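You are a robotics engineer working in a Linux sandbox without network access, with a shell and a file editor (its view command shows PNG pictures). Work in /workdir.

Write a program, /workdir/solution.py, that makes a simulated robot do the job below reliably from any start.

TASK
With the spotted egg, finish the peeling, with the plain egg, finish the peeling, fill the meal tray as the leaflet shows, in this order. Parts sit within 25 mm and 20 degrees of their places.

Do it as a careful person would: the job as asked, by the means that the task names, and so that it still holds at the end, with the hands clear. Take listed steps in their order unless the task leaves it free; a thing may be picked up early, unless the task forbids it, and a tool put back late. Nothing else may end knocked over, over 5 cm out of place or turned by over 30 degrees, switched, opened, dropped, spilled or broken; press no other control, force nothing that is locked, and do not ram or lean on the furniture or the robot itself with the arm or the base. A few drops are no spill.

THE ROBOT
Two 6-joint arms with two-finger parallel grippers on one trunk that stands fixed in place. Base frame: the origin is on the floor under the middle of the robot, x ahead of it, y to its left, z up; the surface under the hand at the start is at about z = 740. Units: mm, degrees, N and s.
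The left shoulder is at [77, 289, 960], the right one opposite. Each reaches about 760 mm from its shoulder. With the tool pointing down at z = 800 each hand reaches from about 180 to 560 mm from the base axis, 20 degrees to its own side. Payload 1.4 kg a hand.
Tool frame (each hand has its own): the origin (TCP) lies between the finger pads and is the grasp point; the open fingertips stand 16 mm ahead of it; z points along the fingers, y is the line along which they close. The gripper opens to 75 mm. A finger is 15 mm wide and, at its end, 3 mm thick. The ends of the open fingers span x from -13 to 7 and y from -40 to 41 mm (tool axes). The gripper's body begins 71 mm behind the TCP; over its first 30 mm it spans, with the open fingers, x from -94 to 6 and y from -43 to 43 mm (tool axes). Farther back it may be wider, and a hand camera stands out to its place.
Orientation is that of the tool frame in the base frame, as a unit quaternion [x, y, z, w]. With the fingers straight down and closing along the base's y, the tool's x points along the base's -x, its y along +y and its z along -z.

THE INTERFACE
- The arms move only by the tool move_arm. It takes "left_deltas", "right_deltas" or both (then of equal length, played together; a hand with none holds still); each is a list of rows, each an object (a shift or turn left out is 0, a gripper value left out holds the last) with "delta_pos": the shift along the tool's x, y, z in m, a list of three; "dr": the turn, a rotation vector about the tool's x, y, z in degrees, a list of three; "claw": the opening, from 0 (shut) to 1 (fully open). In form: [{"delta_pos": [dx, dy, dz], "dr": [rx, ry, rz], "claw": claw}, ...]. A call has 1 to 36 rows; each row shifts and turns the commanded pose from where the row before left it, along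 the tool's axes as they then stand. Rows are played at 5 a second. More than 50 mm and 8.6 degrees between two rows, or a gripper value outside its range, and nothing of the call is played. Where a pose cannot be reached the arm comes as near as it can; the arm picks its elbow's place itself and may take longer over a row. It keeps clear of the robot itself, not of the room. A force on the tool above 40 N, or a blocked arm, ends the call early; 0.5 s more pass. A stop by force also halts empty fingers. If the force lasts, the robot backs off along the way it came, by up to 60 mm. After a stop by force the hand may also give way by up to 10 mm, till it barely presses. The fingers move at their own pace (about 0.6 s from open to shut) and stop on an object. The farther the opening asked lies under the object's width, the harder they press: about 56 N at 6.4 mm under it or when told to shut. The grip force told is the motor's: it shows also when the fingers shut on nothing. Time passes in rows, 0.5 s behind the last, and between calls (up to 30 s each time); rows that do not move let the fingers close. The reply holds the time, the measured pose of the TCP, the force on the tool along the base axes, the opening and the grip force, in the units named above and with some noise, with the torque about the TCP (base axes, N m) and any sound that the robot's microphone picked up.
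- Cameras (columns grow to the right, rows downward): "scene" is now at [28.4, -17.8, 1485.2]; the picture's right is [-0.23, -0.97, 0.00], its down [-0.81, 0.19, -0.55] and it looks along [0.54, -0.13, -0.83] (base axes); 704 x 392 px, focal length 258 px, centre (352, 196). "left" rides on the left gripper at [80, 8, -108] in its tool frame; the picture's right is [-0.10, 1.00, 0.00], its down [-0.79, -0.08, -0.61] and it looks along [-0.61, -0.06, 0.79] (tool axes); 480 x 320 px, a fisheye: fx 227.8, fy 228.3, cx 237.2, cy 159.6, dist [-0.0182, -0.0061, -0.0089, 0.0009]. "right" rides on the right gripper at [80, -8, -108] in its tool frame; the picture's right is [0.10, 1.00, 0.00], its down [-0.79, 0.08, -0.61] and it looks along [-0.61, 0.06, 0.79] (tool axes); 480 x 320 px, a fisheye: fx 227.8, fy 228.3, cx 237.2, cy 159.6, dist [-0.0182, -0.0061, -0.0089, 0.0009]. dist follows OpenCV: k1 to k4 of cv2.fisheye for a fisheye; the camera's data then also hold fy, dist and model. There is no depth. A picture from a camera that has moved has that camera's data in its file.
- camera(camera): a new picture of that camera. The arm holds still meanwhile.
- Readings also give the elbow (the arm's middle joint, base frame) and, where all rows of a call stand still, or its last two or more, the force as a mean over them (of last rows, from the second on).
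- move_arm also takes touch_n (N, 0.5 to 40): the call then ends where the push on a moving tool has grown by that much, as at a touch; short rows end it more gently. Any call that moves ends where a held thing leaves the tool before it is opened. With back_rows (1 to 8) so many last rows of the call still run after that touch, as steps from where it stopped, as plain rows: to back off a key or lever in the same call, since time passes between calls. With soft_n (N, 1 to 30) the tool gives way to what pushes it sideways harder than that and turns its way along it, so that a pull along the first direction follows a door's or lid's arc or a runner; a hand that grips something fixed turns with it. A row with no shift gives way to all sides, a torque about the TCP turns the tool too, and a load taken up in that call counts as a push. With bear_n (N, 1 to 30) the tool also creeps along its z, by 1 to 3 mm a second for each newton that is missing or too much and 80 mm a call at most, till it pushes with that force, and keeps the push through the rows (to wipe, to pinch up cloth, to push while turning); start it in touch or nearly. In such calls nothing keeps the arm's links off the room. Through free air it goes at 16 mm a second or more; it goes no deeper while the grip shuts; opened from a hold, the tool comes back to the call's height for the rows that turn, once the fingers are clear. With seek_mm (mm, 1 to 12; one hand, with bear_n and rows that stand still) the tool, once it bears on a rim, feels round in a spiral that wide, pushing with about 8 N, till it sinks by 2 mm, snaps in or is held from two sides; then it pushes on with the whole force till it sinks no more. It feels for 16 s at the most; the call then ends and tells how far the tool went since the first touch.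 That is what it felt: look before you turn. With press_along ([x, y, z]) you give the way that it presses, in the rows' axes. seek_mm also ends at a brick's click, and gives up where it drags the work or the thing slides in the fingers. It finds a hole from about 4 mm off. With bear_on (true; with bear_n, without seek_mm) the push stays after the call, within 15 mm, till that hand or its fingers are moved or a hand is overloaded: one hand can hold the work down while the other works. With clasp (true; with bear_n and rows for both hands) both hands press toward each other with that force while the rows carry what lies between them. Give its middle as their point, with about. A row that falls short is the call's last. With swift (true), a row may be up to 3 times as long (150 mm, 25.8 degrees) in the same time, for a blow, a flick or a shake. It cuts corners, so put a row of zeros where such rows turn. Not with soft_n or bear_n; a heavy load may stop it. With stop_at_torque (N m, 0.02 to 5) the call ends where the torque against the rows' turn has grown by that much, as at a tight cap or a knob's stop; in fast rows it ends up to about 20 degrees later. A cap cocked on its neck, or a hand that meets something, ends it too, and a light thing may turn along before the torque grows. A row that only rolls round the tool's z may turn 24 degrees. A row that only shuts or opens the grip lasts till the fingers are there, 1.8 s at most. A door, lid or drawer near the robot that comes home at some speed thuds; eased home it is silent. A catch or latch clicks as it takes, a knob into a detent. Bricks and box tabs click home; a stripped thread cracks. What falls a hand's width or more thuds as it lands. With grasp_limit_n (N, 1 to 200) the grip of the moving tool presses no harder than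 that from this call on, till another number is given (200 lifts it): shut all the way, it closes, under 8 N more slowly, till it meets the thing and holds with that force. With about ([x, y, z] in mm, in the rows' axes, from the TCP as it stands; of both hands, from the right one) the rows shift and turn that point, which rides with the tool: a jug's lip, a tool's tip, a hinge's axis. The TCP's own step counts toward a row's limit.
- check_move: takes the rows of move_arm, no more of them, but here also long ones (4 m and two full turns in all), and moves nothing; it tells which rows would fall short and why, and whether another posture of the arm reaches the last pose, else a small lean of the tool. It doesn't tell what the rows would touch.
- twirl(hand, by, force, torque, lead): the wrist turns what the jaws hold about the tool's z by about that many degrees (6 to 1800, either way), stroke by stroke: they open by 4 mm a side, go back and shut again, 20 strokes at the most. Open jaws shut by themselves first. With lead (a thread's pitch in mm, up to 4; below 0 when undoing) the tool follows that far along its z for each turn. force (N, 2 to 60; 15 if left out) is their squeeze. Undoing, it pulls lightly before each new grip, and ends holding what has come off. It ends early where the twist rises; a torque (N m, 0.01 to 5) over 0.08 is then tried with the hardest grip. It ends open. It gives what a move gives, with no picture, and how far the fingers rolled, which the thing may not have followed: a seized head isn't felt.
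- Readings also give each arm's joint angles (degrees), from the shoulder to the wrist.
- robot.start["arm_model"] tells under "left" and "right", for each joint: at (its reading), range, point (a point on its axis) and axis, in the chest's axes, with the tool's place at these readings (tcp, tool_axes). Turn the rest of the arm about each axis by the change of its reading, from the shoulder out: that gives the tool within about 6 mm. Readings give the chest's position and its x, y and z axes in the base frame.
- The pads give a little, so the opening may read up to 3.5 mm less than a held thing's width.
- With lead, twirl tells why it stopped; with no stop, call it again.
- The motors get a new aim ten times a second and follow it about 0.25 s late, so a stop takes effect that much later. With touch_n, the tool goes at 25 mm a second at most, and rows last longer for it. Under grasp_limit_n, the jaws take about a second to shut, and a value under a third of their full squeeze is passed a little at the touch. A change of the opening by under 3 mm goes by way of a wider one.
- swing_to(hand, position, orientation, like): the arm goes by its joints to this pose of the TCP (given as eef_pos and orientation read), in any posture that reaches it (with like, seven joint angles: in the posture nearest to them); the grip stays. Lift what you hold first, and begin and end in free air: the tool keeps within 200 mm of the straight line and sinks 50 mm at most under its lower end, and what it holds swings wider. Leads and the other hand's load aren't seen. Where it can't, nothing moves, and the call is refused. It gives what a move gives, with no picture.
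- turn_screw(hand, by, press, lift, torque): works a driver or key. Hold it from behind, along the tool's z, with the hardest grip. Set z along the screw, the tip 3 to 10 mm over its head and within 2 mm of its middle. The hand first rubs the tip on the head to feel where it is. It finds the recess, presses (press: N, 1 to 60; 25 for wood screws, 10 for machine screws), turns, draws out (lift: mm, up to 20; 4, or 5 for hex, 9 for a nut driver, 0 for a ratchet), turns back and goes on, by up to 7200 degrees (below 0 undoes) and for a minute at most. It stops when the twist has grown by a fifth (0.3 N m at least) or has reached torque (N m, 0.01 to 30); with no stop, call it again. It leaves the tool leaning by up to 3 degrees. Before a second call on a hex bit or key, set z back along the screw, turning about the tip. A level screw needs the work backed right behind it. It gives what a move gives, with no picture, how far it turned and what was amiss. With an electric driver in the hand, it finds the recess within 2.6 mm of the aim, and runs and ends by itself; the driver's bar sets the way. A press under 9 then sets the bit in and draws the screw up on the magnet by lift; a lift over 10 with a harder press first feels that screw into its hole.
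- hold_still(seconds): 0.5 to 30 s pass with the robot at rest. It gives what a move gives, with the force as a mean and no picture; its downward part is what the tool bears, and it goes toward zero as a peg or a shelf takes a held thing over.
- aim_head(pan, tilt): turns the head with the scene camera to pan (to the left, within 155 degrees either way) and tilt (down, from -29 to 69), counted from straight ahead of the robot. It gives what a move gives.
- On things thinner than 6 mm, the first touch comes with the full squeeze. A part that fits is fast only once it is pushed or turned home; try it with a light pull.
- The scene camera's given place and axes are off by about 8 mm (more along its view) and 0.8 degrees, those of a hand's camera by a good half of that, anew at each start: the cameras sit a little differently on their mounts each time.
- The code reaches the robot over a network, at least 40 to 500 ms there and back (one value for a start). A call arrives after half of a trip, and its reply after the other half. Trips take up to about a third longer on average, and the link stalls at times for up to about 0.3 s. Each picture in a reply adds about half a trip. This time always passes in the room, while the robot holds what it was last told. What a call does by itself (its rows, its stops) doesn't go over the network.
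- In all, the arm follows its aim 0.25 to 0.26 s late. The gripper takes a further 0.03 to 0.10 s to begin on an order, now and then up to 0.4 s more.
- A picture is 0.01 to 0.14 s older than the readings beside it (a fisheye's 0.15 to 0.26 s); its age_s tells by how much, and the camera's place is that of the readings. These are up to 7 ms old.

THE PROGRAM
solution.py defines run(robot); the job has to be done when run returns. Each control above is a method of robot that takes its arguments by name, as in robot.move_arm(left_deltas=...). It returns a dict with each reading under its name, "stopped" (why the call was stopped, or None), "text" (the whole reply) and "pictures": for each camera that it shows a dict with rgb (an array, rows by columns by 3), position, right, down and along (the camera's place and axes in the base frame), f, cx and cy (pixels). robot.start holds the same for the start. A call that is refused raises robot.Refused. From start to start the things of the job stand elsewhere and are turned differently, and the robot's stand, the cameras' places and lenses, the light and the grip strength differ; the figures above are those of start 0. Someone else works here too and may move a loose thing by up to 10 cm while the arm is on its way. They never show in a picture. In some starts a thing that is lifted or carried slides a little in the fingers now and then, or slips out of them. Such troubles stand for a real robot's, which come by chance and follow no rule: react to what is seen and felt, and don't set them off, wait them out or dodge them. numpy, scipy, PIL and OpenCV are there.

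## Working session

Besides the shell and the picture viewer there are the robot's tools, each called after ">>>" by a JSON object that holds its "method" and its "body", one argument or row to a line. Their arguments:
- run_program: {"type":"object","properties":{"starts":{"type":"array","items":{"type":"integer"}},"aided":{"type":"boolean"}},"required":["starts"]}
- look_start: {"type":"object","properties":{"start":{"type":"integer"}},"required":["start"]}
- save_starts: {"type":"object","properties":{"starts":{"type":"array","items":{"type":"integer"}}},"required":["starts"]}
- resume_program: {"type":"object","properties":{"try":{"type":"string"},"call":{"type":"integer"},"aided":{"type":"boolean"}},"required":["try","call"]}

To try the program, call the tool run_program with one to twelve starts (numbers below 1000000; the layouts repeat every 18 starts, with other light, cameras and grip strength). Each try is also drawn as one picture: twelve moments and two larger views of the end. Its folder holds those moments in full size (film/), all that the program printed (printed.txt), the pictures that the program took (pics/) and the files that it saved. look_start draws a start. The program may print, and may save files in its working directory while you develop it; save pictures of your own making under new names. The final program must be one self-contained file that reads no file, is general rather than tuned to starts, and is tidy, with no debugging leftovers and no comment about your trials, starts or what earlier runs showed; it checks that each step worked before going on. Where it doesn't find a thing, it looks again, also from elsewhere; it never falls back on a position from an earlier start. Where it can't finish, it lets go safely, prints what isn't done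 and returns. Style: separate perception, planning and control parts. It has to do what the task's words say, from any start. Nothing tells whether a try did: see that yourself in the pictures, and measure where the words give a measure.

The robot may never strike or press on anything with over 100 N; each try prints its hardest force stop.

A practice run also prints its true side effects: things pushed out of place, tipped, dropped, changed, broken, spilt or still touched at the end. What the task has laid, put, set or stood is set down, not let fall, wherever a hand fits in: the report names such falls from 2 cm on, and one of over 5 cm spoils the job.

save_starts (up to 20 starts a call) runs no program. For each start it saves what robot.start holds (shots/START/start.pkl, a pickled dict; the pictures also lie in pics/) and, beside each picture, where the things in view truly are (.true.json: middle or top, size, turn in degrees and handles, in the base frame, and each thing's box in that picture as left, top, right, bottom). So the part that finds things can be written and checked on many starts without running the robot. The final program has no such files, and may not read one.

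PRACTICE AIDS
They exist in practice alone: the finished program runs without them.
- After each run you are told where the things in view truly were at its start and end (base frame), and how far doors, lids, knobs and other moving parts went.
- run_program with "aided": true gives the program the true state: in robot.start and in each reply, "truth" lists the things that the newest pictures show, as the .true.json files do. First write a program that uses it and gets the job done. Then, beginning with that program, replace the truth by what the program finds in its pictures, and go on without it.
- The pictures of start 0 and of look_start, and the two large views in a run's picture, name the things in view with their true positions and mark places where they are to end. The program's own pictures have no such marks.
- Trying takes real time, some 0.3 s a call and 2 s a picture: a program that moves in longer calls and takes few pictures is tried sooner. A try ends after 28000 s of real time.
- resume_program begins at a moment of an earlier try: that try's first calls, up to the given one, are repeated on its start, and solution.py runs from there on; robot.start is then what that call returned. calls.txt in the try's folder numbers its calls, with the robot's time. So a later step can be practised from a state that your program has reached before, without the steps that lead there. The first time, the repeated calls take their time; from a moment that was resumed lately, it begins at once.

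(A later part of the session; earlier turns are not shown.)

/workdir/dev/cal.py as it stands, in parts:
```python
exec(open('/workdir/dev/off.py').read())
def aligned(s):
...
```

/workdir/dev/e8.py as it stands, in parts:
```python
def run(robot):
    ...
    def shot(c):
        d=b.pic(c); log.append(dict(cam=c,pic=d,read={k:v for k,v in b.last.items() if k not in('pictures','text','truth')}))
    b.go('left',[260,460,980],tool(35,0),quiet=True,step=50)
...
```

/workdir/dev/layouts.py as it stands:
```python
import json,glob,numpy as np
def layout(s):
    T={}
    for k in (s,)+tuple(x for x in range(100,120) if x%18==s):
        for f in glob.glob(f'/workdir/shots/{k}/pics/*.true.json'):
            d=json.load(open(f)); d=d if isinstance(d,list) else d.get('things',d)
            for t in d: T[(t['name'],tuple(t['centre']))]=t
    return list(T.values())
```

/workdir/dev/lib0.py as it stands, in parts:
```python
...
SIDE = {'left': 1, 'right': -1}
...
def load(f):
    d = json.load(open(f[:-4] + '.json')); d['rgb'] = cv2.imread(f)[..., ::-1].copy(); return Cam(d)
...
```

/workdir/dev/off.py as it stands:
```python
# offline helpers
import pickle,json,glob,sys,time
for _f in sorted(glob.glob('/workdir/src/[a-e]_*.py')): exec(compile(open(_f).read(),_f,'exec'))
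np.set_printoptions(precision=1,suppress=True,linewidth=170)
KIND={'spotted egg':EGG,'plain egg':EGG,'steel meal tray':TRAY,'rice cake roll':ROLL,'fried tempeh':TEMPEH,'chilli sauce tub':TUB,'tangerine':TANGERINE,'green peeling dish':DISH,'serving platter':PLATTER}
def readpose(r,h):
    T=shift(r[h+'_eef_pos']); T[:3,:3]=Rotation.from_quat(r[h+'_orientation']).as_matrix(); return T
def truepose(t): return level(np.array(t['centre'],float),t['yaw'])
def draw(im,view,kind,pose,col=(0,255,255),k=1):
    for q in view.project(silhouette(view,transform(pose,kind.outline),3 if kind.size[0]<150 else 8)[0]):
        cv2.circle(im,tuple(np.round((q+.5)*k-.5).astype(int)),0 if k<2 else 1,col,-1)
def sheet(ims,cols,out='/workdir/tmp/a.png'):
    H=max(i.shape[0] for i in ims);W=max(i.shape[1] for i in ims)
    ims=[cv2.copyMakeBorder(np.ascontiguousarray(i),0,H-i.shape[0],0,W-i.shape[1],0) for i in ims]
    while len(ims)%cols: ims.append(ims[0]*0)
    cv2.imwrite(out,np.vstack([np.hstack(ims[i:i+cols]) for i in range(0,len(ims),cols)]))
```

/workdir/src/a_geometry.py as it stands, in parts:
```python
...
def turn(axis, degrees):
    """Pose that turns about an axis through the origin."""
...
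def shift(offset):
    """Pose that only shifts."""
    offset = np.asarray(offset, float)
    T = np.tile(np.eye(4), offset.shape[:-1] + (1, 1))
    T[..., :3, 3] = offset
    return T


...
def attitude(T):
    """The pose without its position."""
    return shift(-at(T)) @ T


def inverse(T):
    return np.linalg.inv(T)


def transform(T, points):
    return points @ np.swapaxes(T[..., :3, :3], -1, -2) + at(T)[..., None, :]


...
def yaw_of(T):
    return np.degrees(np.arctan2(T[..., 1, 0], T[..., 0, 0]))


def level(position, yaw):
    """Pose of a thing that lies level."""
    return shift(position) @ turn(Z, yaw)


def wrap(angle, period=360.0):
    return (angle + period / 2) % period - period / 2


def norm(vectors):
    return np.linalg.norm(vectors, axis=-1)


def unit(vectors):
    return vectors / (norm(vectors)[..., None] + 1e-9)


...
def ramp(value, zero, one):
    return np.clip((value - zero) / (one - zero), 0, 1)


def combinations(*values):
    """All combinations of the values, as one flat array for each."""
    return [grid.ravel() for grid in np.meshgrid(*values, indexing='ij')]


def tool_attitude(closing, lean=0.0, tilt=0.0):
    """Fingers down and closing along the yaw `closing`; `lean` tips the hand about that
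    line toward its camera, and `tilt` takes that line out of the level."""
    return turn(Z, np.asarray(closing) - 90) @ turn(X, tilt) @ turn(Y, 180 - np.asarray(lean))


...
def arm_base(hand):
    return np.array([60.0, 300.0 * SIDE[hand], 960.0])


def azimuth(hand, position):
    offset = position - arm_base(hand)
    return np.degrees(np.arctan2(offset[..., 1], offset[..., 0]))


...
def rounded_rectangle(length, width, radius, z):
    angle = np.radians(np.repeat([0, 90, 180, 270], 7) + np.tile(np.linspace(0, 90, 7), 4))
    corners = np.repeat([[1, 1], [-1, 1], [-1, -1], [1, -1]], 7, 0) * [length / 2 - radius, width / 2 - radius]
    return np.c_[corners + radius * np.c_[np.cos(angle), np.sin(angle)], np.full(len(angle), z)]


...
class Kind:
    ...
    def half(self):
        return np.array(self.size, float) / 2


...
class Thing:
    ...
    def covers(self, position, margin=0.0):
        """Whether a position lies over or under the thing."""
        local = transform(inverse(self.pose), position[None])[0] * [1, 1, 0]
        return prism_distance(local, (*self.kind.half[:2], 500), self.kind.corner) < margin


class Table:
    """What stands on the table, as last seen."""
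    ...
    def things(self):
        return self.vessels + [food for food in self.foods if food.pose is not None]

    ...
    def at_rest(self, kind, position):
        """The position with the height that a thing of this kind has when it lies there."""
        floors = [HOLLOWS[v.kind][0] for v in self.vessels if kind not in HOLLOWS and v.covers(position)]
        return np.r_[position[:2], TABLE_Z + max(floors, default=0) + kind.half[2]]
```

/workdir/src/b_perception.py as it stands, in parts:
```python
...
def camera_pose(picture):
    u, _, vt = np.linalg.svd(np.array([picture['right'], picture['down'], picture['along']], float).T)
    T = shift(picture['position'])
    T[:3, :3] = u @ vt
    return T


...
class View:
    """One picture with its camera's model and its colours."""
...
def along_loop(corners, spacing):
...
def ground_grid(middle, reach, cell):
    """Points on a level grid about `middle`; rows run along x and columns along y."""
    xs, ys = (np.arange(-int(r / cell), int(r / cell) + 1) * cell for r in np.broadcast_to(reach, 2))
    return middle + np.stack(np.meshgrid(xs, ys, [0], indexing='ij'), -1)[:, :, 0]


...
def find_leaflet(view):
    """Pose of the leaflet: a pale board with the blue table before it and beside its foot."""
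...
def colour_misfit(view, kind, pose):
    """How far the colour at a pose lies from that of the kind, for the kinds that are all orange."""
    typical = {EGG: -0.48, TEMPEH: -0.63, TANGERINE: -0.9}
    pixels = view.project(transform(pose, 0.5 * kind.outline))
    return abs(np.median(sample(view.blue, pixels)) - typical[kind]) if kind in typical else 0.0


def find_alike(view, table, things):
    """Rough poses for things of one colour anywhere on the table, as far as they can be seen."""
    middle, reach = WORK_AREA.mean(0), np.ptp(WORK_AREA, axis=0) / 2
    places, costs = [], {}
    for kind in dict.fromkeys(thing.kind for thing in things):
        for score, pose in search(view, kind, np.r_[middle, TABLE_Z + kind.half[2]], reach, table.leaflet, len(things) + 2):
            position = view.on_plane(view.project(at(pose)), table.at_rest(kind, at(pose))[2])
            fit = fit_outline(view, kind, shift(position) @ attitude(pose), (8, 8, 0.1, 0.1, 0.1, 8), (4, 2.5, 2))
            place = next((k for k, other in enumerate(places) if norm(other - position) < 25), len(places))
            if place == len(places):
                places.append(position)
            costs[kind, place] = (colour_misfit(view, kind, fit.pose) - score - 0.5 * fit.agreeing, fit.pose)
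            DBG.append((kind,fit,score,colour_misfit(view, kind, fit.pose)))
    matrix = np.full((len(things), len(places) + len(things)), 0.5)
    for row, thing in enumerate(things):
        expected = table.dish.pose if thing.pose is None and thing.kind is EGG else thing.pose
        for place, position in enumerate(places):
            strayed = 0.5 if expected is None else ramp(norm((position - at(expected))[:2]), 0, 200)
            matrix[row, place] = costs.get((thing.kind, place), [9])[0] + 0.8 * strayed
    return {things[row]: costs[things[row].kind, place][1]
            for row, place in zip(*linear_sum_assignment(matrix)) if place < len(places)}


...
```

```bash
cd /workdir && python - <<'EOF'
b=open('src/b_perception.py').read()
b=b.replace("""            DBG.append((kind,fit,score,colour_misfit(view, kind, fit.pose)))
""","")
b=b.replace("""            place = next((k for k, other""","""            if score + fit.agreeing < 0.9:
                continue
            place = next((k for k, other""")
open('src/b_perception.py','w').write(b)
EOF
cat > src/c_planning.py <<'EOF'

# ======================================================================
# Planning
# ======================================================================

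HOVER = 55.0            # how far the hand waits and looks above a grasp or a place
RELEASE_GAP = 2.0       # room that each finger needs to let go
PLATFORM_EDGE, PLATFORM_TOP = 180.0, 900.0


# ---------------------------------------------------------------- clearance

def hand_model():
    """Points on the hand (tool frame): x, y, z, how it moves with the half opening, room it needs."""
    sections = ((16, (-6, 0, 6), 3, 0), (10, (-9, 7), 4.5, 0), (4, (-13, -3, 7), 6, 0), (-3, (-18, 7), 8, 0),
                (-11, (-24, -8, 7), 10, 1), (-30, (-48, -20, 7), 17, 2), (-52, (-92, -64, -36, -14, 7), 27, 4))
    fingers = [(x, side * y, z, side, room) for z, xs, thickness, room in sections
               for x in xs for y in (0, thickness) for side in (1, -1)]
    body = [(x, y, z, 0, 5) for x in (-94, -60, -27, 6) for y in (-43, 0, 43) for z in (-60, -100)]
    camera_and_wrist = [(90, 0, -121, 0, 28), (45, 0, -110, 0, 22), (-44, 0, -166, 0, 60)]
    return np.array(fingers + body + camera_and_wrist, float)


HAND = hand_model()
FINGERTIPS = HAND[HAND[:, 2] >= 10]


def hand_points(model, tools, openings):
    return transform(tools, model[:, :3] + np.multiply.outer(np.divide(openings, 2), model[:, 3])[..., None] * Y)


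def distance_to_things(things, points):
    distance = np.full(points.shape[:-1], 99.0)
    for thing in things:
        radius = np.hypot(*thing.kind.half[:2])
        near = (abs(points - at(thing.pose)) < np.array([radius, radius, thing.kind.half[2]]) + 75).all(-1)
        distance[near] = np.minimum(distance[near], thing.distance(points[near]))
    return distance


def distance_to_room(table, points):
    """Distance to the table top, the robot's platform and the leaflet."""
    distance = np.minimum(points[..., 2] - TABLE_Z,
                          np.maximum(points[..., 0] - PLATFORM_EDGE, points[..., 2] - PLATFORM_TOP))
    if table.leaflet is not None:
        local = transform(inverse(table.leaflet @ turn(Y, LEAFLET_LEAN)), points)
        outside = np.maximum(np.maximum(-local[..., 0], abs(local[..., 1]) - LEAFLET_WIDTH / 2), local[..., 2] - LEAFLET_LENGTH)
        distance = np.minimum(distance, outside - 8)
    return distance


def others(table, thing):
    return [other for other in table.things if other is not thing]


def hand_clearance(table, things, tools, openings, model=HAND):
    points = hand_points(model, tools, openings)
    return (np.minimum(distance_to_things(things, points), distance_to_room(table, points)) - model[:, 4]).min(-1)


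def surface_points(kind):
    """Some points on the surface of a food, to keep it clear of other things."""
    length, width, height = kind.size
    rings = [along_loop(rounded_rectangle(length - 2 * inset, width - 2 * inset, kind.corner - inset, z), 11.0)[0]
             for z, inset in ((0, 0), (0.3 * kind.edge - height / 2, 0.3 * kind.edge), (-height / 2, 0.98 * kind.edge))]
    return np.vstack(rings)


def side_room(table, thing, poses):
    """Room beside a food that lies at each of these poses."""
    points = transform(level(at(poses), yaw_of(poses)), surface_points(thing.kind))
    points = points[..., points[0, :, 2] > at(poses[0])[2] - thing.kind.half[2] + 0.1 * thing.kind.edge - 0.01, :]
    points[..., 2] = np.maximum(points[..., 2], at(poses)[:, 2:] - thing.kind.half[2] + 7)
    return distance_to_things(others(table, thing), points).min(-1)


def way_up(tools):
    """The upward direction in the plane of the fingers, along which the hand comes and goes."""
    closing = tools[..., :3, 1]
    return unit(Z - closing * closing[..., 2:])


def raised(tools, height=HOVER):
    return shift(height * way_up(tools)) @ tools


def shortfall(value, plenty, least):
    """A cost that is 0 from `plenty` on, grows to 1 at `least` and is endless below that."""
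    return np.where(value < least, np.inf, ramp(value, plenty, least) ** 2)


def posture_cost(arm, tools):
    """Cost of working at these poses: for slanting, and for coming near the end of the arm's reach."""
    lean, tilt = np.degrees(np.arcsin(tools[..., 2, :2].clip(-1, 1))).T * [[-1], [1]]
    margin = np.minimum(arm.reach_margin(tools), arm.reach_margin(raised(tools)))
    return ((lean - 5) / 35) ** 2 + (tilt / 25) ** 2 + 3 * shortfall(margin, 18, 2)


def crowding_cost(table, thing, tools, widths, gaps, least):
    """Cost for the want of room when the hand comes down to these poses with its fingers
    `gaps` away from a thing, and closes on it."""
    around = others(table, thing)
    room = np.minimum(hand_clearance(table, around, tools, widths + 2 * gaps),
                      hand_clearance(table, around, tools, widths + gaps / 2, FINGERTIPS))
    free = room >= least
    for height in (12, 30):
        room[free] = np.minimum(room[free], hand_clearance(table, around, raised(tools[free], height), (widths + 2 * gaps)[free]))
    return 4 * shortfall(room, 7, least)


# ---------------------------------------------------------------- grasps

@dataclass
class Grasps:
    """Ways of gripping one thing; each field has one entry for each way."""
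    tool: np.ndarray
    width: np.ndarray
    gap: np.ndarray
    cost: np.ndarray

    def __getitem__(self, which):
        return Grasps(self.tool[which], self.width[which], self.gap[which], self.cost[which])


def width_along(kind, directions):
    """What the fingers must span to close on a food along these directions (its own frame)."""
    if kind in (EGG, TANGERINE):
        return norm(directions * kind.size)
    dx, dy, dz = abs(directions).T
    if kind is TUB:
        return kind.size[1] + 10 * dz
    square = np.hypot(dy, dz)
    return (kind.size[1] + 13 * dx) / square + (kind is TEMPEH) * kind.size[2] * dz


def either_way(*values):
    return sorted({0, *values, *np.negative(values)})


def grasps_for(thing, firm=True):
    """Candidate grasps. A firm one serves to carry the thing; any other only to draw it over the table."""
    kind = thing.kind
    skews = [0] if firm else either_way(12, 24, 34)
    closings = np.arange(0, 360, 15) if kind.period in (0, 360) else np.add.outer([90, 270], skews).ravel()
    tilts = {TEMPEH: either_way(6) if firm else either_way(8, 16, 24), TUB: either_way(6)}.get(
        kind, either_way(10, 20, 28) if firm else either_way(10, 20, 28, 35, 41))
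    offsets = {ROLL: either_way(12, 24) if firm else either_way(25, 38, 46),
               TEMPEH: either_way(10) if firm else either_way(14, 24)}.get(kind, [0])
    overlaps = [10, 6] if firm else [6, 2, -2]
    closing, lean, tilt, offset, overlap = combinations(closings, np.arange(-26, 59, 6), tilts, offsets, overlaps)
    height = {TUB: 9.0, TEMPEH: 3.0}.get(kind, 0.0)
    frame = level(at(thing.pose), yaw_of(thing.pose))
    tool = (frame @ shift(np.outer(offset, X) + height * Z) @ tool_attitude(closing, lean, tilt)
            @ shift(np.outer(overlap - FINGERTIP, Z) + np.outer(overlap.clip(0) / 5, X)))
    direction = (inverse(frame) @ tool)[:, :3, 1]
    width = width_along(kind, direction)
    askew = (kind.period > 0) * abs(direction[:, 0]) * np.hypot(direction[:, 1], direction[:, 2])
    cost = 12 * askew ** 2 + (offset / 22) ** 2 + ((10 - overlap) / 6) ** 2
    gap = np.minimum(9, (FULL_OPENING - 2 - width) / 2)
    grasps = Grasps(np.vstack([tool, tool]), np.r_[width, width], np.r_[gap, np.minimum(gap, 4.5)], np.r_[cost, cost + 1])
    return grasps[grasps.gap > 4]


def feasible_grasps(table, arm, thing, grasps, batch=250):
    """Those grasps that the arm can take, with their whole cost, in batches from the cheapest on."""
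    grasps.cost = grasps.cost + posture_cost(arm, grasps.tool)
    grasps = grasps[np.argsort(grasps.cost)[:np.isfinite(grasps.cost).sum()]]
    for first in range(0, len(grasps.cost), batch):
        some = grasps[first:first + batch]
        least = some.cost[0]
        some.cost = some.cost + crowding_cost(table, thing, some.tool, some.width, some.gap, 1.0)
        clear = hand_clearance(table, [thing], some.tool, some.width + 2 * some.gap) > 0
        yield least, some[np.isfinite(some.cost) & clear]


# ---------------------------------------------------------------- places

@dataclass
class Places:
    """Poses in which a thing may be laid down, and what each costs."""
    pose: np.ndarray
    cost: np.ndarray


def places_near(table, thing, target, hand, fine=False):
    """The target and those poses near it that will do as well."""
    kind = thing.kind
    yaws = np.arange(0, 360, 15) if not kind.period else np.add.outer(np.arange(0, 360, kind.period), either_way(6, 12)).ravel()
    rolls = {EGG: np.arange(-180, 180, 12), ROLL: either_way(8, 15), TANGERINE: either_way(12)}.get(kind, [0])
    pitches = {EGG: either_way(9), TANGERINE: either_way(12)}.get(kind, [0])
    inward = unit((arm_base(hand) - at(target)) * [1, 1, 0])
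    moves = [np.zeros(3), 6 * inward, 12 * inward]
    if fine:
        moves += list(transform(attitude(target), np.stack(combinations(*[either_way(2.5, 5)] * 2, [0]), -1)))
    move, yaw = combinations(np.arange(len(moves)), yaws)
    flat = shift(np.array(moves)[move]) @ target @ turn(Z, yaw)
    cost = ((norm(np.array(moves)[move]) / 9) ** 2 + (wrap(yaw, kind.period or 15) / 9) ** 2
            + 3 * shortfall(side_room(table, thing, flat), 4, -1))
    which, roll, pitch = combinations(np.flatnonzero(np.isfinite(cost)), rolls, pitches)
    return Places(flat[which] @ turn(Y, pitch) @ turn(X, roll),
                  cost[which] + (pitch / 9) ** 2 + (kind is not EGG) * (roll / 12) ** 2)


def meal_place(table, thing):
    """Where the leaflet puts a food."""
    x, y, yaw = next(row[2:] for row in MEAL if row[0] == thing.name)
    pose = table.tray.pose @ level([x, y, 0], yaw)
    return level(table.at_rest(thing.kind, at(pose)), yaw_of(pose))


def best_place(table, arm, thing, holds, widths, costs, places, bound=np.inf):
    """The cheapest pair of a hold (the thing's pose in the tool) and a place, if it is under `bound`:
    its cost, the hold's number, and the tool's pose at the place."""
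    hold, place = combinations(np.arange(len(holds)), np.arange(len(places.cost)))
    cost = costs[hold] + places.cost[place]
    upright = dot(places.pose[place, 2, :3], inverse(holds)[hold, :3, 2]) < -0.5
    hold, place, cost = (values[upright & (cost < bound)] for values in (hold, place, cost))
    tools = places.pose[place] @ inverse(holds)[hold]
    cost = cost + posture_cost(arm, tools)
    order, best = np.argsort(cost), (bound, None, None)
    for first in range(0, len(order), 300):
        some = order[first:first + 300]
        some = some[cost[some] < best[0]]
        if not len(some):
            break
        total = cost[some] + crowding_cost(table, thing, tools[some], widths[hold[some]], np.full(len(some), RELEASE_GAP), -1.0)
        if total.min() < best[0]:
            best = (total.min(), hold[some[total.argmin()]], tools[some[total.argmin()]])
    return best


@dataclass
class Move:
    """A way for one arm to take a thing and to lay it down."""
    arm: object
    grasp: Grasps
    place: np.ndarray       # the tool's pose when the thing is down
    cost: float


def plan_move(table, arm, thing, places, firm=True, bound=np.inf):
    """The cheapest move of a thing to one of the places, or None."""
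    move = None
    for least, grasps in feasible_grasps(table, arm, thing, grasps_for(thing, firm)):
        if not len(places.cost) or least + places.cost.min() >= bound:
            break
        for some in np.array_split(np.argsort(grasps.cost), 1 + len(grasps.cost) * len(places.cost) // 30000):
            cost, which, tool = best_place(table, arm, thing, inverse(grasps.tool[some]) @ thing.pose,
                                           grasps.width[some], grasps.cost[some], places, bound)
            if which is not None:
                move, bound = Move(arm, grasps[some[which]], tool, cost), cost - 0.3
    return move
EOF
cat > dev/plan.py <<'EOF'
exec(open('/workdir/dev/off.py').read()); exec(open('/workdir/dev/layouts.py').read())
class FakeArm:
    def __init__(s,h): s.hand=h; s.pose=level([260,470*SIDE[h],980],0)@tool_attitude(90+35*SIDE[h])
    def reach_margin(s,T): return reach_margin(s.hand,T)
ARMS=[FakeArm('left'),FakeArm('right')]
def table_of(s):
    tb=Table(); L=layout(s); used=[]
    for th in [tb.dish,tb.tray,tb.platter]+tb.foods:
        if th.kind is EGG:
            th.pose=level(at(tb.dish.pose)+([0,40,10] if 'spot' in th.name else [-5,-42,10]),-16 if 'spot' in th.name else 9)@turn(X,-100); continue
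        t=next(t for t in L if KIND.get(t['name']) is th.kind and all(norm(np.subtract(t['centre'],u))>10 for u in used)); used.append(t['centre'])
        th.pose=truepose(t)
    tb.leaflet=find_leaflet(View(*(lambda p:(p,camera_pose(p)))(pickle.load(open(f'/workdir/shots/{s}/start.pkl','rb'))['pictures']['scene'])))
    if s in(4,14): tb.leaflet=level([780,50,740.],0)
    return tb
def ang(h,T):
    z,x,y=Rotation.from_matrix((T@turn(Y,180))[:3,:3]).as_euler('ZXY',degrees=True)
    return '(r%d c%d l%d t%d)'%(norm((at(T)-arm_base(h))[:2]),wrap(z-azimuth(h,at(T))),-y,x)
EOF
cat > tmp/t.py <<'EOF'
exec(open('/workdir/dev/plan.py').read())
for s in map(int,sys.argv[1:]):
    tb=table_of(s); out=[]
    for th in tb.foods:
        t0=time.time(); tg=meal_place(tb,th); best=None
        for a in ARMS:
            m=plan_move(tb,a,th,places_near(tb,th,tg,a.hand),bound=best.cost if best else np.inf)
            if m: best=m
        dt=time.time()-t0
        if best is None: out.append('%s NONE[%d/%d>%d/%d]'%(th.name[:5],*[norm((at(p)-arm_base(a.hand))[:2]) for p in(th.pose,tg) for a in ARMS]))
        else: out.append('%s %s%.1f'%(th.name[:5],best.arm.hand[0],best.cost)+(ang(best.arm.hand,best.grasp.tool)+ang(best.arm.hand,best.place) if best.cost>9 else ''))
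        if dt>4: out[-1]+=' %.0fs'%dt
        th.pose=tg
    print(s,' | '.join(out),flush=True)
EOF
(python tmp/t.py 0 1 2 3 4 5 6 7 8 > tmp/o1.txt 2>&1 &  python tmp/t.py 9 10 11 12 13 14 15 16 17 > tmp/o2.txt 2>&1; wait); cat tmp/o1.txt tmp/o2.txt
```

```text
0 spott l0.6 | plain l0.7 | first NONE[954/632>545/376] | secon r3.1 | tempe r1.0 | tub r0.0 | tange r0.9
1 spott l0.6 | plain l0.6 | first r1.9 | secon r7.4 | tempe r4.2 | tub r0.0 | tange r0.9
2 spott l7.6 13s | plain l5.9 8s | first r7.0 | secon r9.0(r431 c14 l40 t0)(r621 c-43 l40 t8) | tempe r2.0 | tub NONE[917/689>597/518] | tange r0.0
3 spott l1.8 | plain l1.8 | first r10.0(r612 c-95 l4 t20)(r519 c-34 l4 t11) | secon r3.8 | tempe r0.7 | tub r0.0 | tange r0.0
4 spott l0.8 | plain l1.0 | first r6.3 | secon r2.8 | tempe r6.8 | tub r2.5 | tange l6.8 6s
5 spott l0.8 | plain l0.6 | first r6.0 | secon r3.1 | tempe r1.0 | tub r0.0 | tange r0.0
6 spott l1.3 | plain l0.6 | first NONE[837/639>521/544] | secon r3.1 | tempe NONE[683/494>632/664] | tub r3.1 | tange l3.9 6s
7 spott l2.3 | plain l2.1 | first NONE[700/670>534/478] | secon r2.8 | tempe r0.7 | tub r1.4 | tange r0.1
8 spott l0.8 | plain l0.8 | first NONE[945/737>524/521] | secon r3.2 | tempe NONE[540/241>658/593] | tub r3.1 | tange l6.8 10s
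9 spott l1.3 | plain l0.9 | first r8.9 | secon r6.7 | tempe r0.7 | tub r3.8 | tange r0.1
10 spott l1.0 | plain l1.6 | first r1.3 | secon r2.6 | tempe NONE[696/618>532/349] | tub r0.0 | tange r0.0
11 spott l0.8 | plain l0.8 | first NONE[847/622>550/496] | secon r3.1 | tempe r4.4 | tub l0.6 | tange l6.6 16s
12 spott l7.7 9s | plain l5.2 | first r8.5 | secon NONE[810/594>616/686] | tempe r3.6 | tub r0.4 | tange r0.1
13 spott l1.8 | plain l2.8 | first NONE[957/740>491/566] | secon r3.4 | tempe r1.4 | tub NONE[694/724>597/587] | tange r1.3
14 spott l1.6 | plain l2.3 | first r1.3 | secon NONE[1006/750>495/428] | tempe r0.7 | tub r0.1 | tange r0.0
15 spott l2.1 | plain l2.9 | first NONE[869/628>504/569] | secon r4.1 | tempe r1.7 | tub r2.2 | tange r1.6
16 spott l3.2 | plain r5.3 14s | first r7.4 | secon r2.8 | tempe NONE[984/601>480/351] | tub r2.2 | tange r0.0
17 spott l4.4 5s | plain l5.4 8s | first r1.5 | secon NONE[732/697>505/516] | tempe r1.2 | tub r1.7 | tange r1.1
```

```bash
cd /workdir && cat >> src/c_planning.py <<'EOF'


def placing_arm(table, arms, thing, target):
    """The arm that could best lay a thing on its target if it could grip it as it liked; or None."""
    grasps = grasps_for(thing)
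    grasps = grasps[grasps.gap == grasps.gap.max()] if thing.kind is not EGG else grasps
    best, bound = None, np.inf
    for arm in arms:
        places = places_near(table, thing, target, arm.hand)
        for some in np.array_split(np.argsort(grasps.cost), 1 + len(grasps.cost) * len(places.cost) // 30000):
            cost, which, _ = best_place(table, arm, thing, inverse(grasps.tool[some]) @ thing.pose,
                                        grasps.width[some], grasps.cost[some], places, bound - 0.5)
            best, bound = (best, bound) if which is None else (arm, cost)
    return best


def free_places(table, thing, positions, yaws, cost_of, most=300):
    """The cheapest poses among these at which a food can lie by itself, outside the tray."""
    positions = np.array([table.at_rest(thing.kind, position) for position in positions
                          if not table.tray.covers(position) and (thing.kind is EGG or not table.dish.covers(position))])
    which, yaw = combinations(np.arange(len(positions)), yaws)
    poses = level(positions[which], yaw)
    room = np.minimum(side_room(table, thing, poses),
                      distance_to_room(table, at(poses) + 40 * Z) + 40 - thing.kind.half[0])
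    cost = cost_of(poses) + 3 * shortfall(room, 35, 5)
    keep = np.argsort(cost)[:min(most, np.isfinite(cost).sum())]
    return Places(poses[keep], cost[keep])


def plan_relay(table, arms, thing, target, last_arm):
    """A move that brings a thing to where `last_arm` can grip it for its target more easily, or None."""
    def radius(hand, poses):
        return norm((at(poses) - arm_base(hand))[..., :2])

    def off_radial(hand, poses):
        return yaw_of(poses) - azimuth(hand, at(poses))

    def handy(poses):
        hand = last_arm.hand
        twist = wrap(off_radial(hand, poses) - off_radial(hand, target), thing.kind.period or 1)
        return ((radius(hand, poses) - 420) / 70) ** 2 + 4 * ramp(abs(twist), 10, 70) + norm(at(poses) - at(thing.pose)) / 200

    def nearer(poses):
        def strain(p):
            return radius(near.hand, p) + 90 * (thing.kind.period > 0) * abs(np.sin(np.radians(off_radial(near.hand, p))))
        return 6 * shortfall(strain(thing.pose) - strain(poses), 130, 15) + norm(at(poses) - at(thing.pose)) / 60

    near = min(arms, key=lambda arm: radius(arm.hand, thing.pose))
    yaws = yaw_of(thing.pose) + np.arange(0, 360, 15 if thing.kind.period else 30)
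    anywhere = free_places(table, thing, ground_grid(np.array([470.0, -60, 0]), (190, 450), 35).reshape(-1, 3), yaws, handy)
    close_by = free_places(table, thing, ground_grid(at(thing.pose), 165, 15).reshape(-1, 3), yaws, nearer)
    for arm, places, firm in [(arm, anywhere, True) for arm in (near, *(a for a in arms if a is not near))] + [
            (near, close_by, True), (near, close_by, False)]:
        move = plan_move(table, arm, thing, places, firm)
        if move is not None:
            return move
    return None
EOF
cat > tmp/t.py <<'EOF'
exec(open('/workdir/dev/plan.py').read())
NONE={0:'first',2:'tub',6:'first tempe',7:'first',8:'first tempe',10:'tempe',11:'first',12:'secon',13:'first tub',14:'secon',15:'first',16:'tempe',17:'secon'}
for s in map(int,sys.argv[1:]):
    tb=table_of(s)
    for th in tb.foods:
        tg=meal_place(tb,th); out=[]
        if th.name[:5] in NONE.get(s,''):
          for it in range(4):
            t0=time.time(); best=None
            for a in ARMS:
                m=plan_move(tb,a,th,places_near(tb,th,tg,a.hand),bound=best.cost if best else np.inf)
                if m: best=m
            if best: out.append('%s%.1f'%(best.arm.hand[0],best.cost)+ang(best.arm.hand,best.grasp.tool)+ang(best.arm.hand,best.place)); break
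            la=placing_arm(tb,ARMS,th,tg)
            if la is None: out.append('NOPLACE'); break
            m=plan_relay(tb,ARMS,th,tg,la)
            if m is None: out.append('NORELAY'); break
            G=inverse(m.grasp.tool)@th.pose; old=th.pose; th.pose=m.place@G
            out.append('relay %s%.1f'%(m.arm.hand[0],m.cost)+ang(m.arm.hand,m.grasp.tool)+' G%s gap%.0f'%(at(G).round(),m.grasp.gap)+'>%s y%d %.0fs'%(at(th.pose).round(),yaw_of(th.pose)-yaw_of(old),time.time()-t0))
          print(s,th.name,' | '.join(out),flush=True)
        th.pose=tg
EOF
(python tmp/t.py 0 2 6 7 8 10 > tmp/o1.txt 2>&1 &  python tmp/t.py 11 12 13 14 15 16 17 > tmp/o2.txt 2>&1; wait); cat tmp/o1.txt tmp/o2.txt
```

```text
0 first roll relay r11.1(r626 c98 l4 t-28) G[-0.  0. 14.] gap4>[ 530. -576.  758.] y-74 9s | r2.5(r541 c42 l22 t0)(r365 c-25 l22 t7)
2 tub relay r10.5(r677 c-1 l52 t0) G[ 7.  0. 20.] gap9>[ 614. -441.  754.] y30 3s | r0.7(r567 c-32 l22 t5)(r515 c-45 l22 t6)
6 first roll relay r9.6(r631 c47 l40 t-10) G[-0.  0. 14.] gap9>[ 637. -378.  758.] y-90 9s | r3.1(r564 c3 l28 t0)(r520 c-14 l28 t0)
6 tempeh relay r2.0(r494 c-99 l-1 t0) G[-1. -0. 13.] gap9>[330. -25. 750.] y75 5s | relay r0.6(r384 c-56 l-1 t0) G[-1.  0. 13.] gap9>[330. -25. 750.] y0 3s | relay r0.6(r384 c-56 l-1 t0) G[-1.  0. 13.] gap9>[330. -25. 750.] y0 2s | relay r0.6(r384 c-56 l-1 t0) G[-1. -0. 13.] gap9>[330. -25. 750.] y0 4s
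7 first roll relay r12.1(r660 c90 l4 t-34) G[ 0.  0. 18.] gap4>[601. -64. 758.] y-30 7s | r3.9(r580 c61 l22 t-9)(r467 c-44 l22 t-9)
8 first roll NORELAY
8 tempeh relay r2.1(r246 c-60 l-1 t0) G[ 9.  0. 13.] gap9>[330.  10. 750.] y-315 5s | relay l0.7(r395 c55 l-1 t0) G[-1. -0. 13.] gap9>[330.  10. 750.] y0 5s | relay l0.7(r395 c55 l-1 t0) G[-1. -0. 13.] gap9>[330.  10. 750.] y0 5s | relay l0.7(r395 c55 l-1 t0) G[-1. -0. 13.] gap9>[330.  10. 750.] y0 3s
10 tempeh relay r10.1(r608 c-50 l34 t8) G[-9. -8. 26.] gap4>[ 610. -100.  750.] y75 5s | r3.1(r579 c-7 l28 t0)(r346 c52 l28 t0)
11 first roll relay r9.6(r616 c77 l22 t-20) G[-0.  0. 14.] gap4>[ 607. -426.  758.] y-89 9s | r2.4(r556 c14 l22 t0)(r485 c-26 l22 t8)
12 second roll relay r7.2(r591 c96 l-1 t-20) G[-1.  0. 10.] gap4>[330.  10. 758.] y45 12s | l7.7(r389 c13 l34 t-9)(r609 c22 l34 t-9)
13 first roll relay r20.4(r692 c-32 l45 t28) G[-34.  -8.  47.] gap4>[ 710. -442.  758.] y30 3s | r4.6(r633 c0 l40 t0)(r538 c46 l40 t0)
13 tub NORELAY
14 second roll relay r20.3(r695 c27 l46 t-28) G[-32.  -0.  51.] gap4>[ 717. -210.  758.] y0 10s | r12.3(r655 c12 l46 t-9)(r424 c73 l45 t-10)
15 first roll relay r9.0(r623 c110 l-1 t-19) G[-0. -0. 14.] gap9>[ 583. -451.  758.] y-75 7s | r2.0(r540 c39 l22 t0)(r559 c54 l22 t-7)
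16 tempeh relay r12.1(r580 c7 l28 t7) G[-11.   2.  27.] gap9>[ 505. -551.  750.] y-30 6s | r1.0(r507 c-1 l10 t0)(r348 c-11 l10 t0)
17 second roll NORELAY
```

```bash
cd /workdir && cat > tmp/t.py <<'EOF'
exec(open('/workdir/dev/plan.py').read())
def upto(s,name):
    tb=table_of(s)
    for th in tb.foods:
        if th.name.startswith(name): return tb,th
        th.pose=meal_place(tb,th)
def why(tb,th,T,op):
    P=hand_points(HAND,T,op); o=[]
    for nm,d in [(t.name,t.distance(P)) for t in others(tb,th)]+[('room',distance_to_room(tb,P))]:
        d=d-HAND[:,4]
        if d.min()<3: o.append('%s %.0f@%s'%(nm,d.min(),HAND[d.argmin(),:4].astype(int)))
    return o
for s,n in ((8,'first'),(13,'tub'),(17,'secon')):
    tb,th=upto(s,n); print(s,n,at(tb.leaflet),yaw_of(tb.leaflet))
    for a in ARMS:
        g=grasps_for(th,False); g=g[np.isfinite(posture_cost(a,g.tool))]
        if not len(g.cost): continue
        c=np.minimum(hand_clearance(tb,others(tb,th),g.tool,g.width+2*g.gap),hand_clearance(tb,[th],g.tool,g.width+2*g.gap)+1)
        for i in np.argsort(-c)[:3]: print('  ',a.hand,len(c),'%.1f'%c[i],ang(a.hand,g.tool[i]),at(inverse(g.tool[i])@th.pose),'m%.0f'%a.reach_margin(g.tool[i]),why(tb,th,g.tool[i],g.width[i]+2*g.gap[i]))
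for s in (6,8):
    tb,th=upto(s,'temp'); tg=meal_place(tb,th); g=grasps_for(th)
    for a in ARMS:
        pl=places_near(tb,th,tg,a.hand); H=inverse(g.tool)@th.pose
        c,w,T=best_place(tb,a,th,H,g.width,g.cost,pl)
        if w is not None: print(s,a.hand,c,ang(a.hand,T),at(H[w]),'m%.0f'%a.reach_margin(T),why(tb,th,T,g.width[w]+4),'pick',why(tb,th,g.tool[w],g.width[w]+9))
EOF
python tmp/t.py
```

```text
8 first [762.4 -69.1 740. ] -10.090909090909092
   right 548 -16.0 (r737 c-29 l58 t41) [28.5 16.  -1.3] m5 ['platter -16@[  90    0 -121    0]', 'room -15@[  7  27 -52   1]']
   right 548 -16.0 (r737 c-29 l58 t41) [28.5 16.  -1.3] m5 ['platter -16@[  90    0 -121    0]', 'room -16@[  7  27 -52   1]']
   right 548 -21.8 (r731 c-30 l58 t41) [18.8 10.6  5.3] m11 ['platter -16@[  90    0 -121    0]', 'room -22@[  7  17 -30   1]']
13 tub [757.6 -42.7 740. ] 3.9545454545454555
   left 134 -13.7 (r684 c39 l58 t-5) [ 7.2  0.9 18.7] m5 ['tray -14@[  90    0 -121    0]', 'room -10@[  90    0 -121    0]']
   left 134 -13.7 (r684 c39 l58 t-5) [ 7.2  0.9 18.7] m5 ['tray -14@[  90    0 -121    0]', 'room -10@[  90    0 -121    0]']
   left 134 -14.4 (r687 c38 l58 t-5) [ 6.4  0.9 14.7] m2 ['tray -14@[  90    0 -121    0]', 'room -13@[  90    0 -121    0]']
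   right 18 -9.2 (r709 c18 l58 t-5) [ 7.6  0.9 22.7] m4 ['tray -9@[  90    0 -121    0]', 'room -8@[  90    0 -121    0]']
   right 18 -9.2 (r709 c18 l58 t-5) [ 7.6  0.9 22.7] m4 ['tray -9@[  90    0 -121    0]', 'room -8@[  90    0 -121    0]']
   right 18 -14.0 (r712 c-11 l58 t6) [ 7.2 -0.9 18.7] m4 ['tray -14@[  90    0 -121    0]', 'room -10@[  90    0 -121    0]']
17 secon [723.4  67.3 740. ] -13.227272727272727
   left 586 -10.2 (r703 c-39 l40 t40) [-40.1 -19.4  29.6] m13 ['dish -3@[  90    0 -121    0]', 'tray -4@[  7 -17 -30  -1]', 'plain egg -3@[-14 -27 -52  -1]', 'room -10@[ 6  3 16  1]']
   left 586 -10.9 (r705 c-39 l40 t40) [-33.1 -16.   27.6] m10 ['dish -3@[  90    0 -121    0]', 'tray -4@[  7 -17 -30  -1]', 'plain egg -4@[-14 -27 -52  -1]', 'room -11@[ 6  3 16  1]']
   left 586 -11.2 (r703 c-39 l40 t40) [-40.1 -19.4  29.6] m13 ['dish -3@[  90    0 -121    0]', 'tray -7@[  7 -17 -30  -1]', 'plain egg -7@[-14 -27 -52  -1]', 'room -11@[ 6  3 16  1]']
   right 4792 -13.6 (r687 c-86 l34 t40) [ 0.  0. 18.] m4 ['tray -7@[  7 -17 -30  -1]', 'room -14@[-6  3 16  1]']
   right 4792 -13.9 (r706 c22 l46 t-40) [ 38.6 -19.4   2.3] m7 ['tray -12@[  90    0 -121    0]', 'spotted egg 0@[-14  27 -52   1]', 'plain egg -3@[  6  43 -60   0]', 'room -14@[ 6 -3 16 -1]']
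   right 4792 -14.3 (r686 c-86 l28 t41) [ 0. -0. 18.] m9 ['tray -7@[  7 -17 -30  -1]', 'room -14@[-6  3 16  1]']
6 left 4.976838477089867 (r612 c35 l34 t-6) [-7.8  0.3 18.1] m17 ['tray 1@[ 6  3 16  1]', 'room 2@[ 6  3 16  1]'] pick ['platter -0@[ 6  3 16  1]']
8 right 2.1040438831782726 (r581 c-43 l34 t0) [-7.8  0.  18.1] m24 [] pick ['room -57@[  90    0 -121    0]']
```

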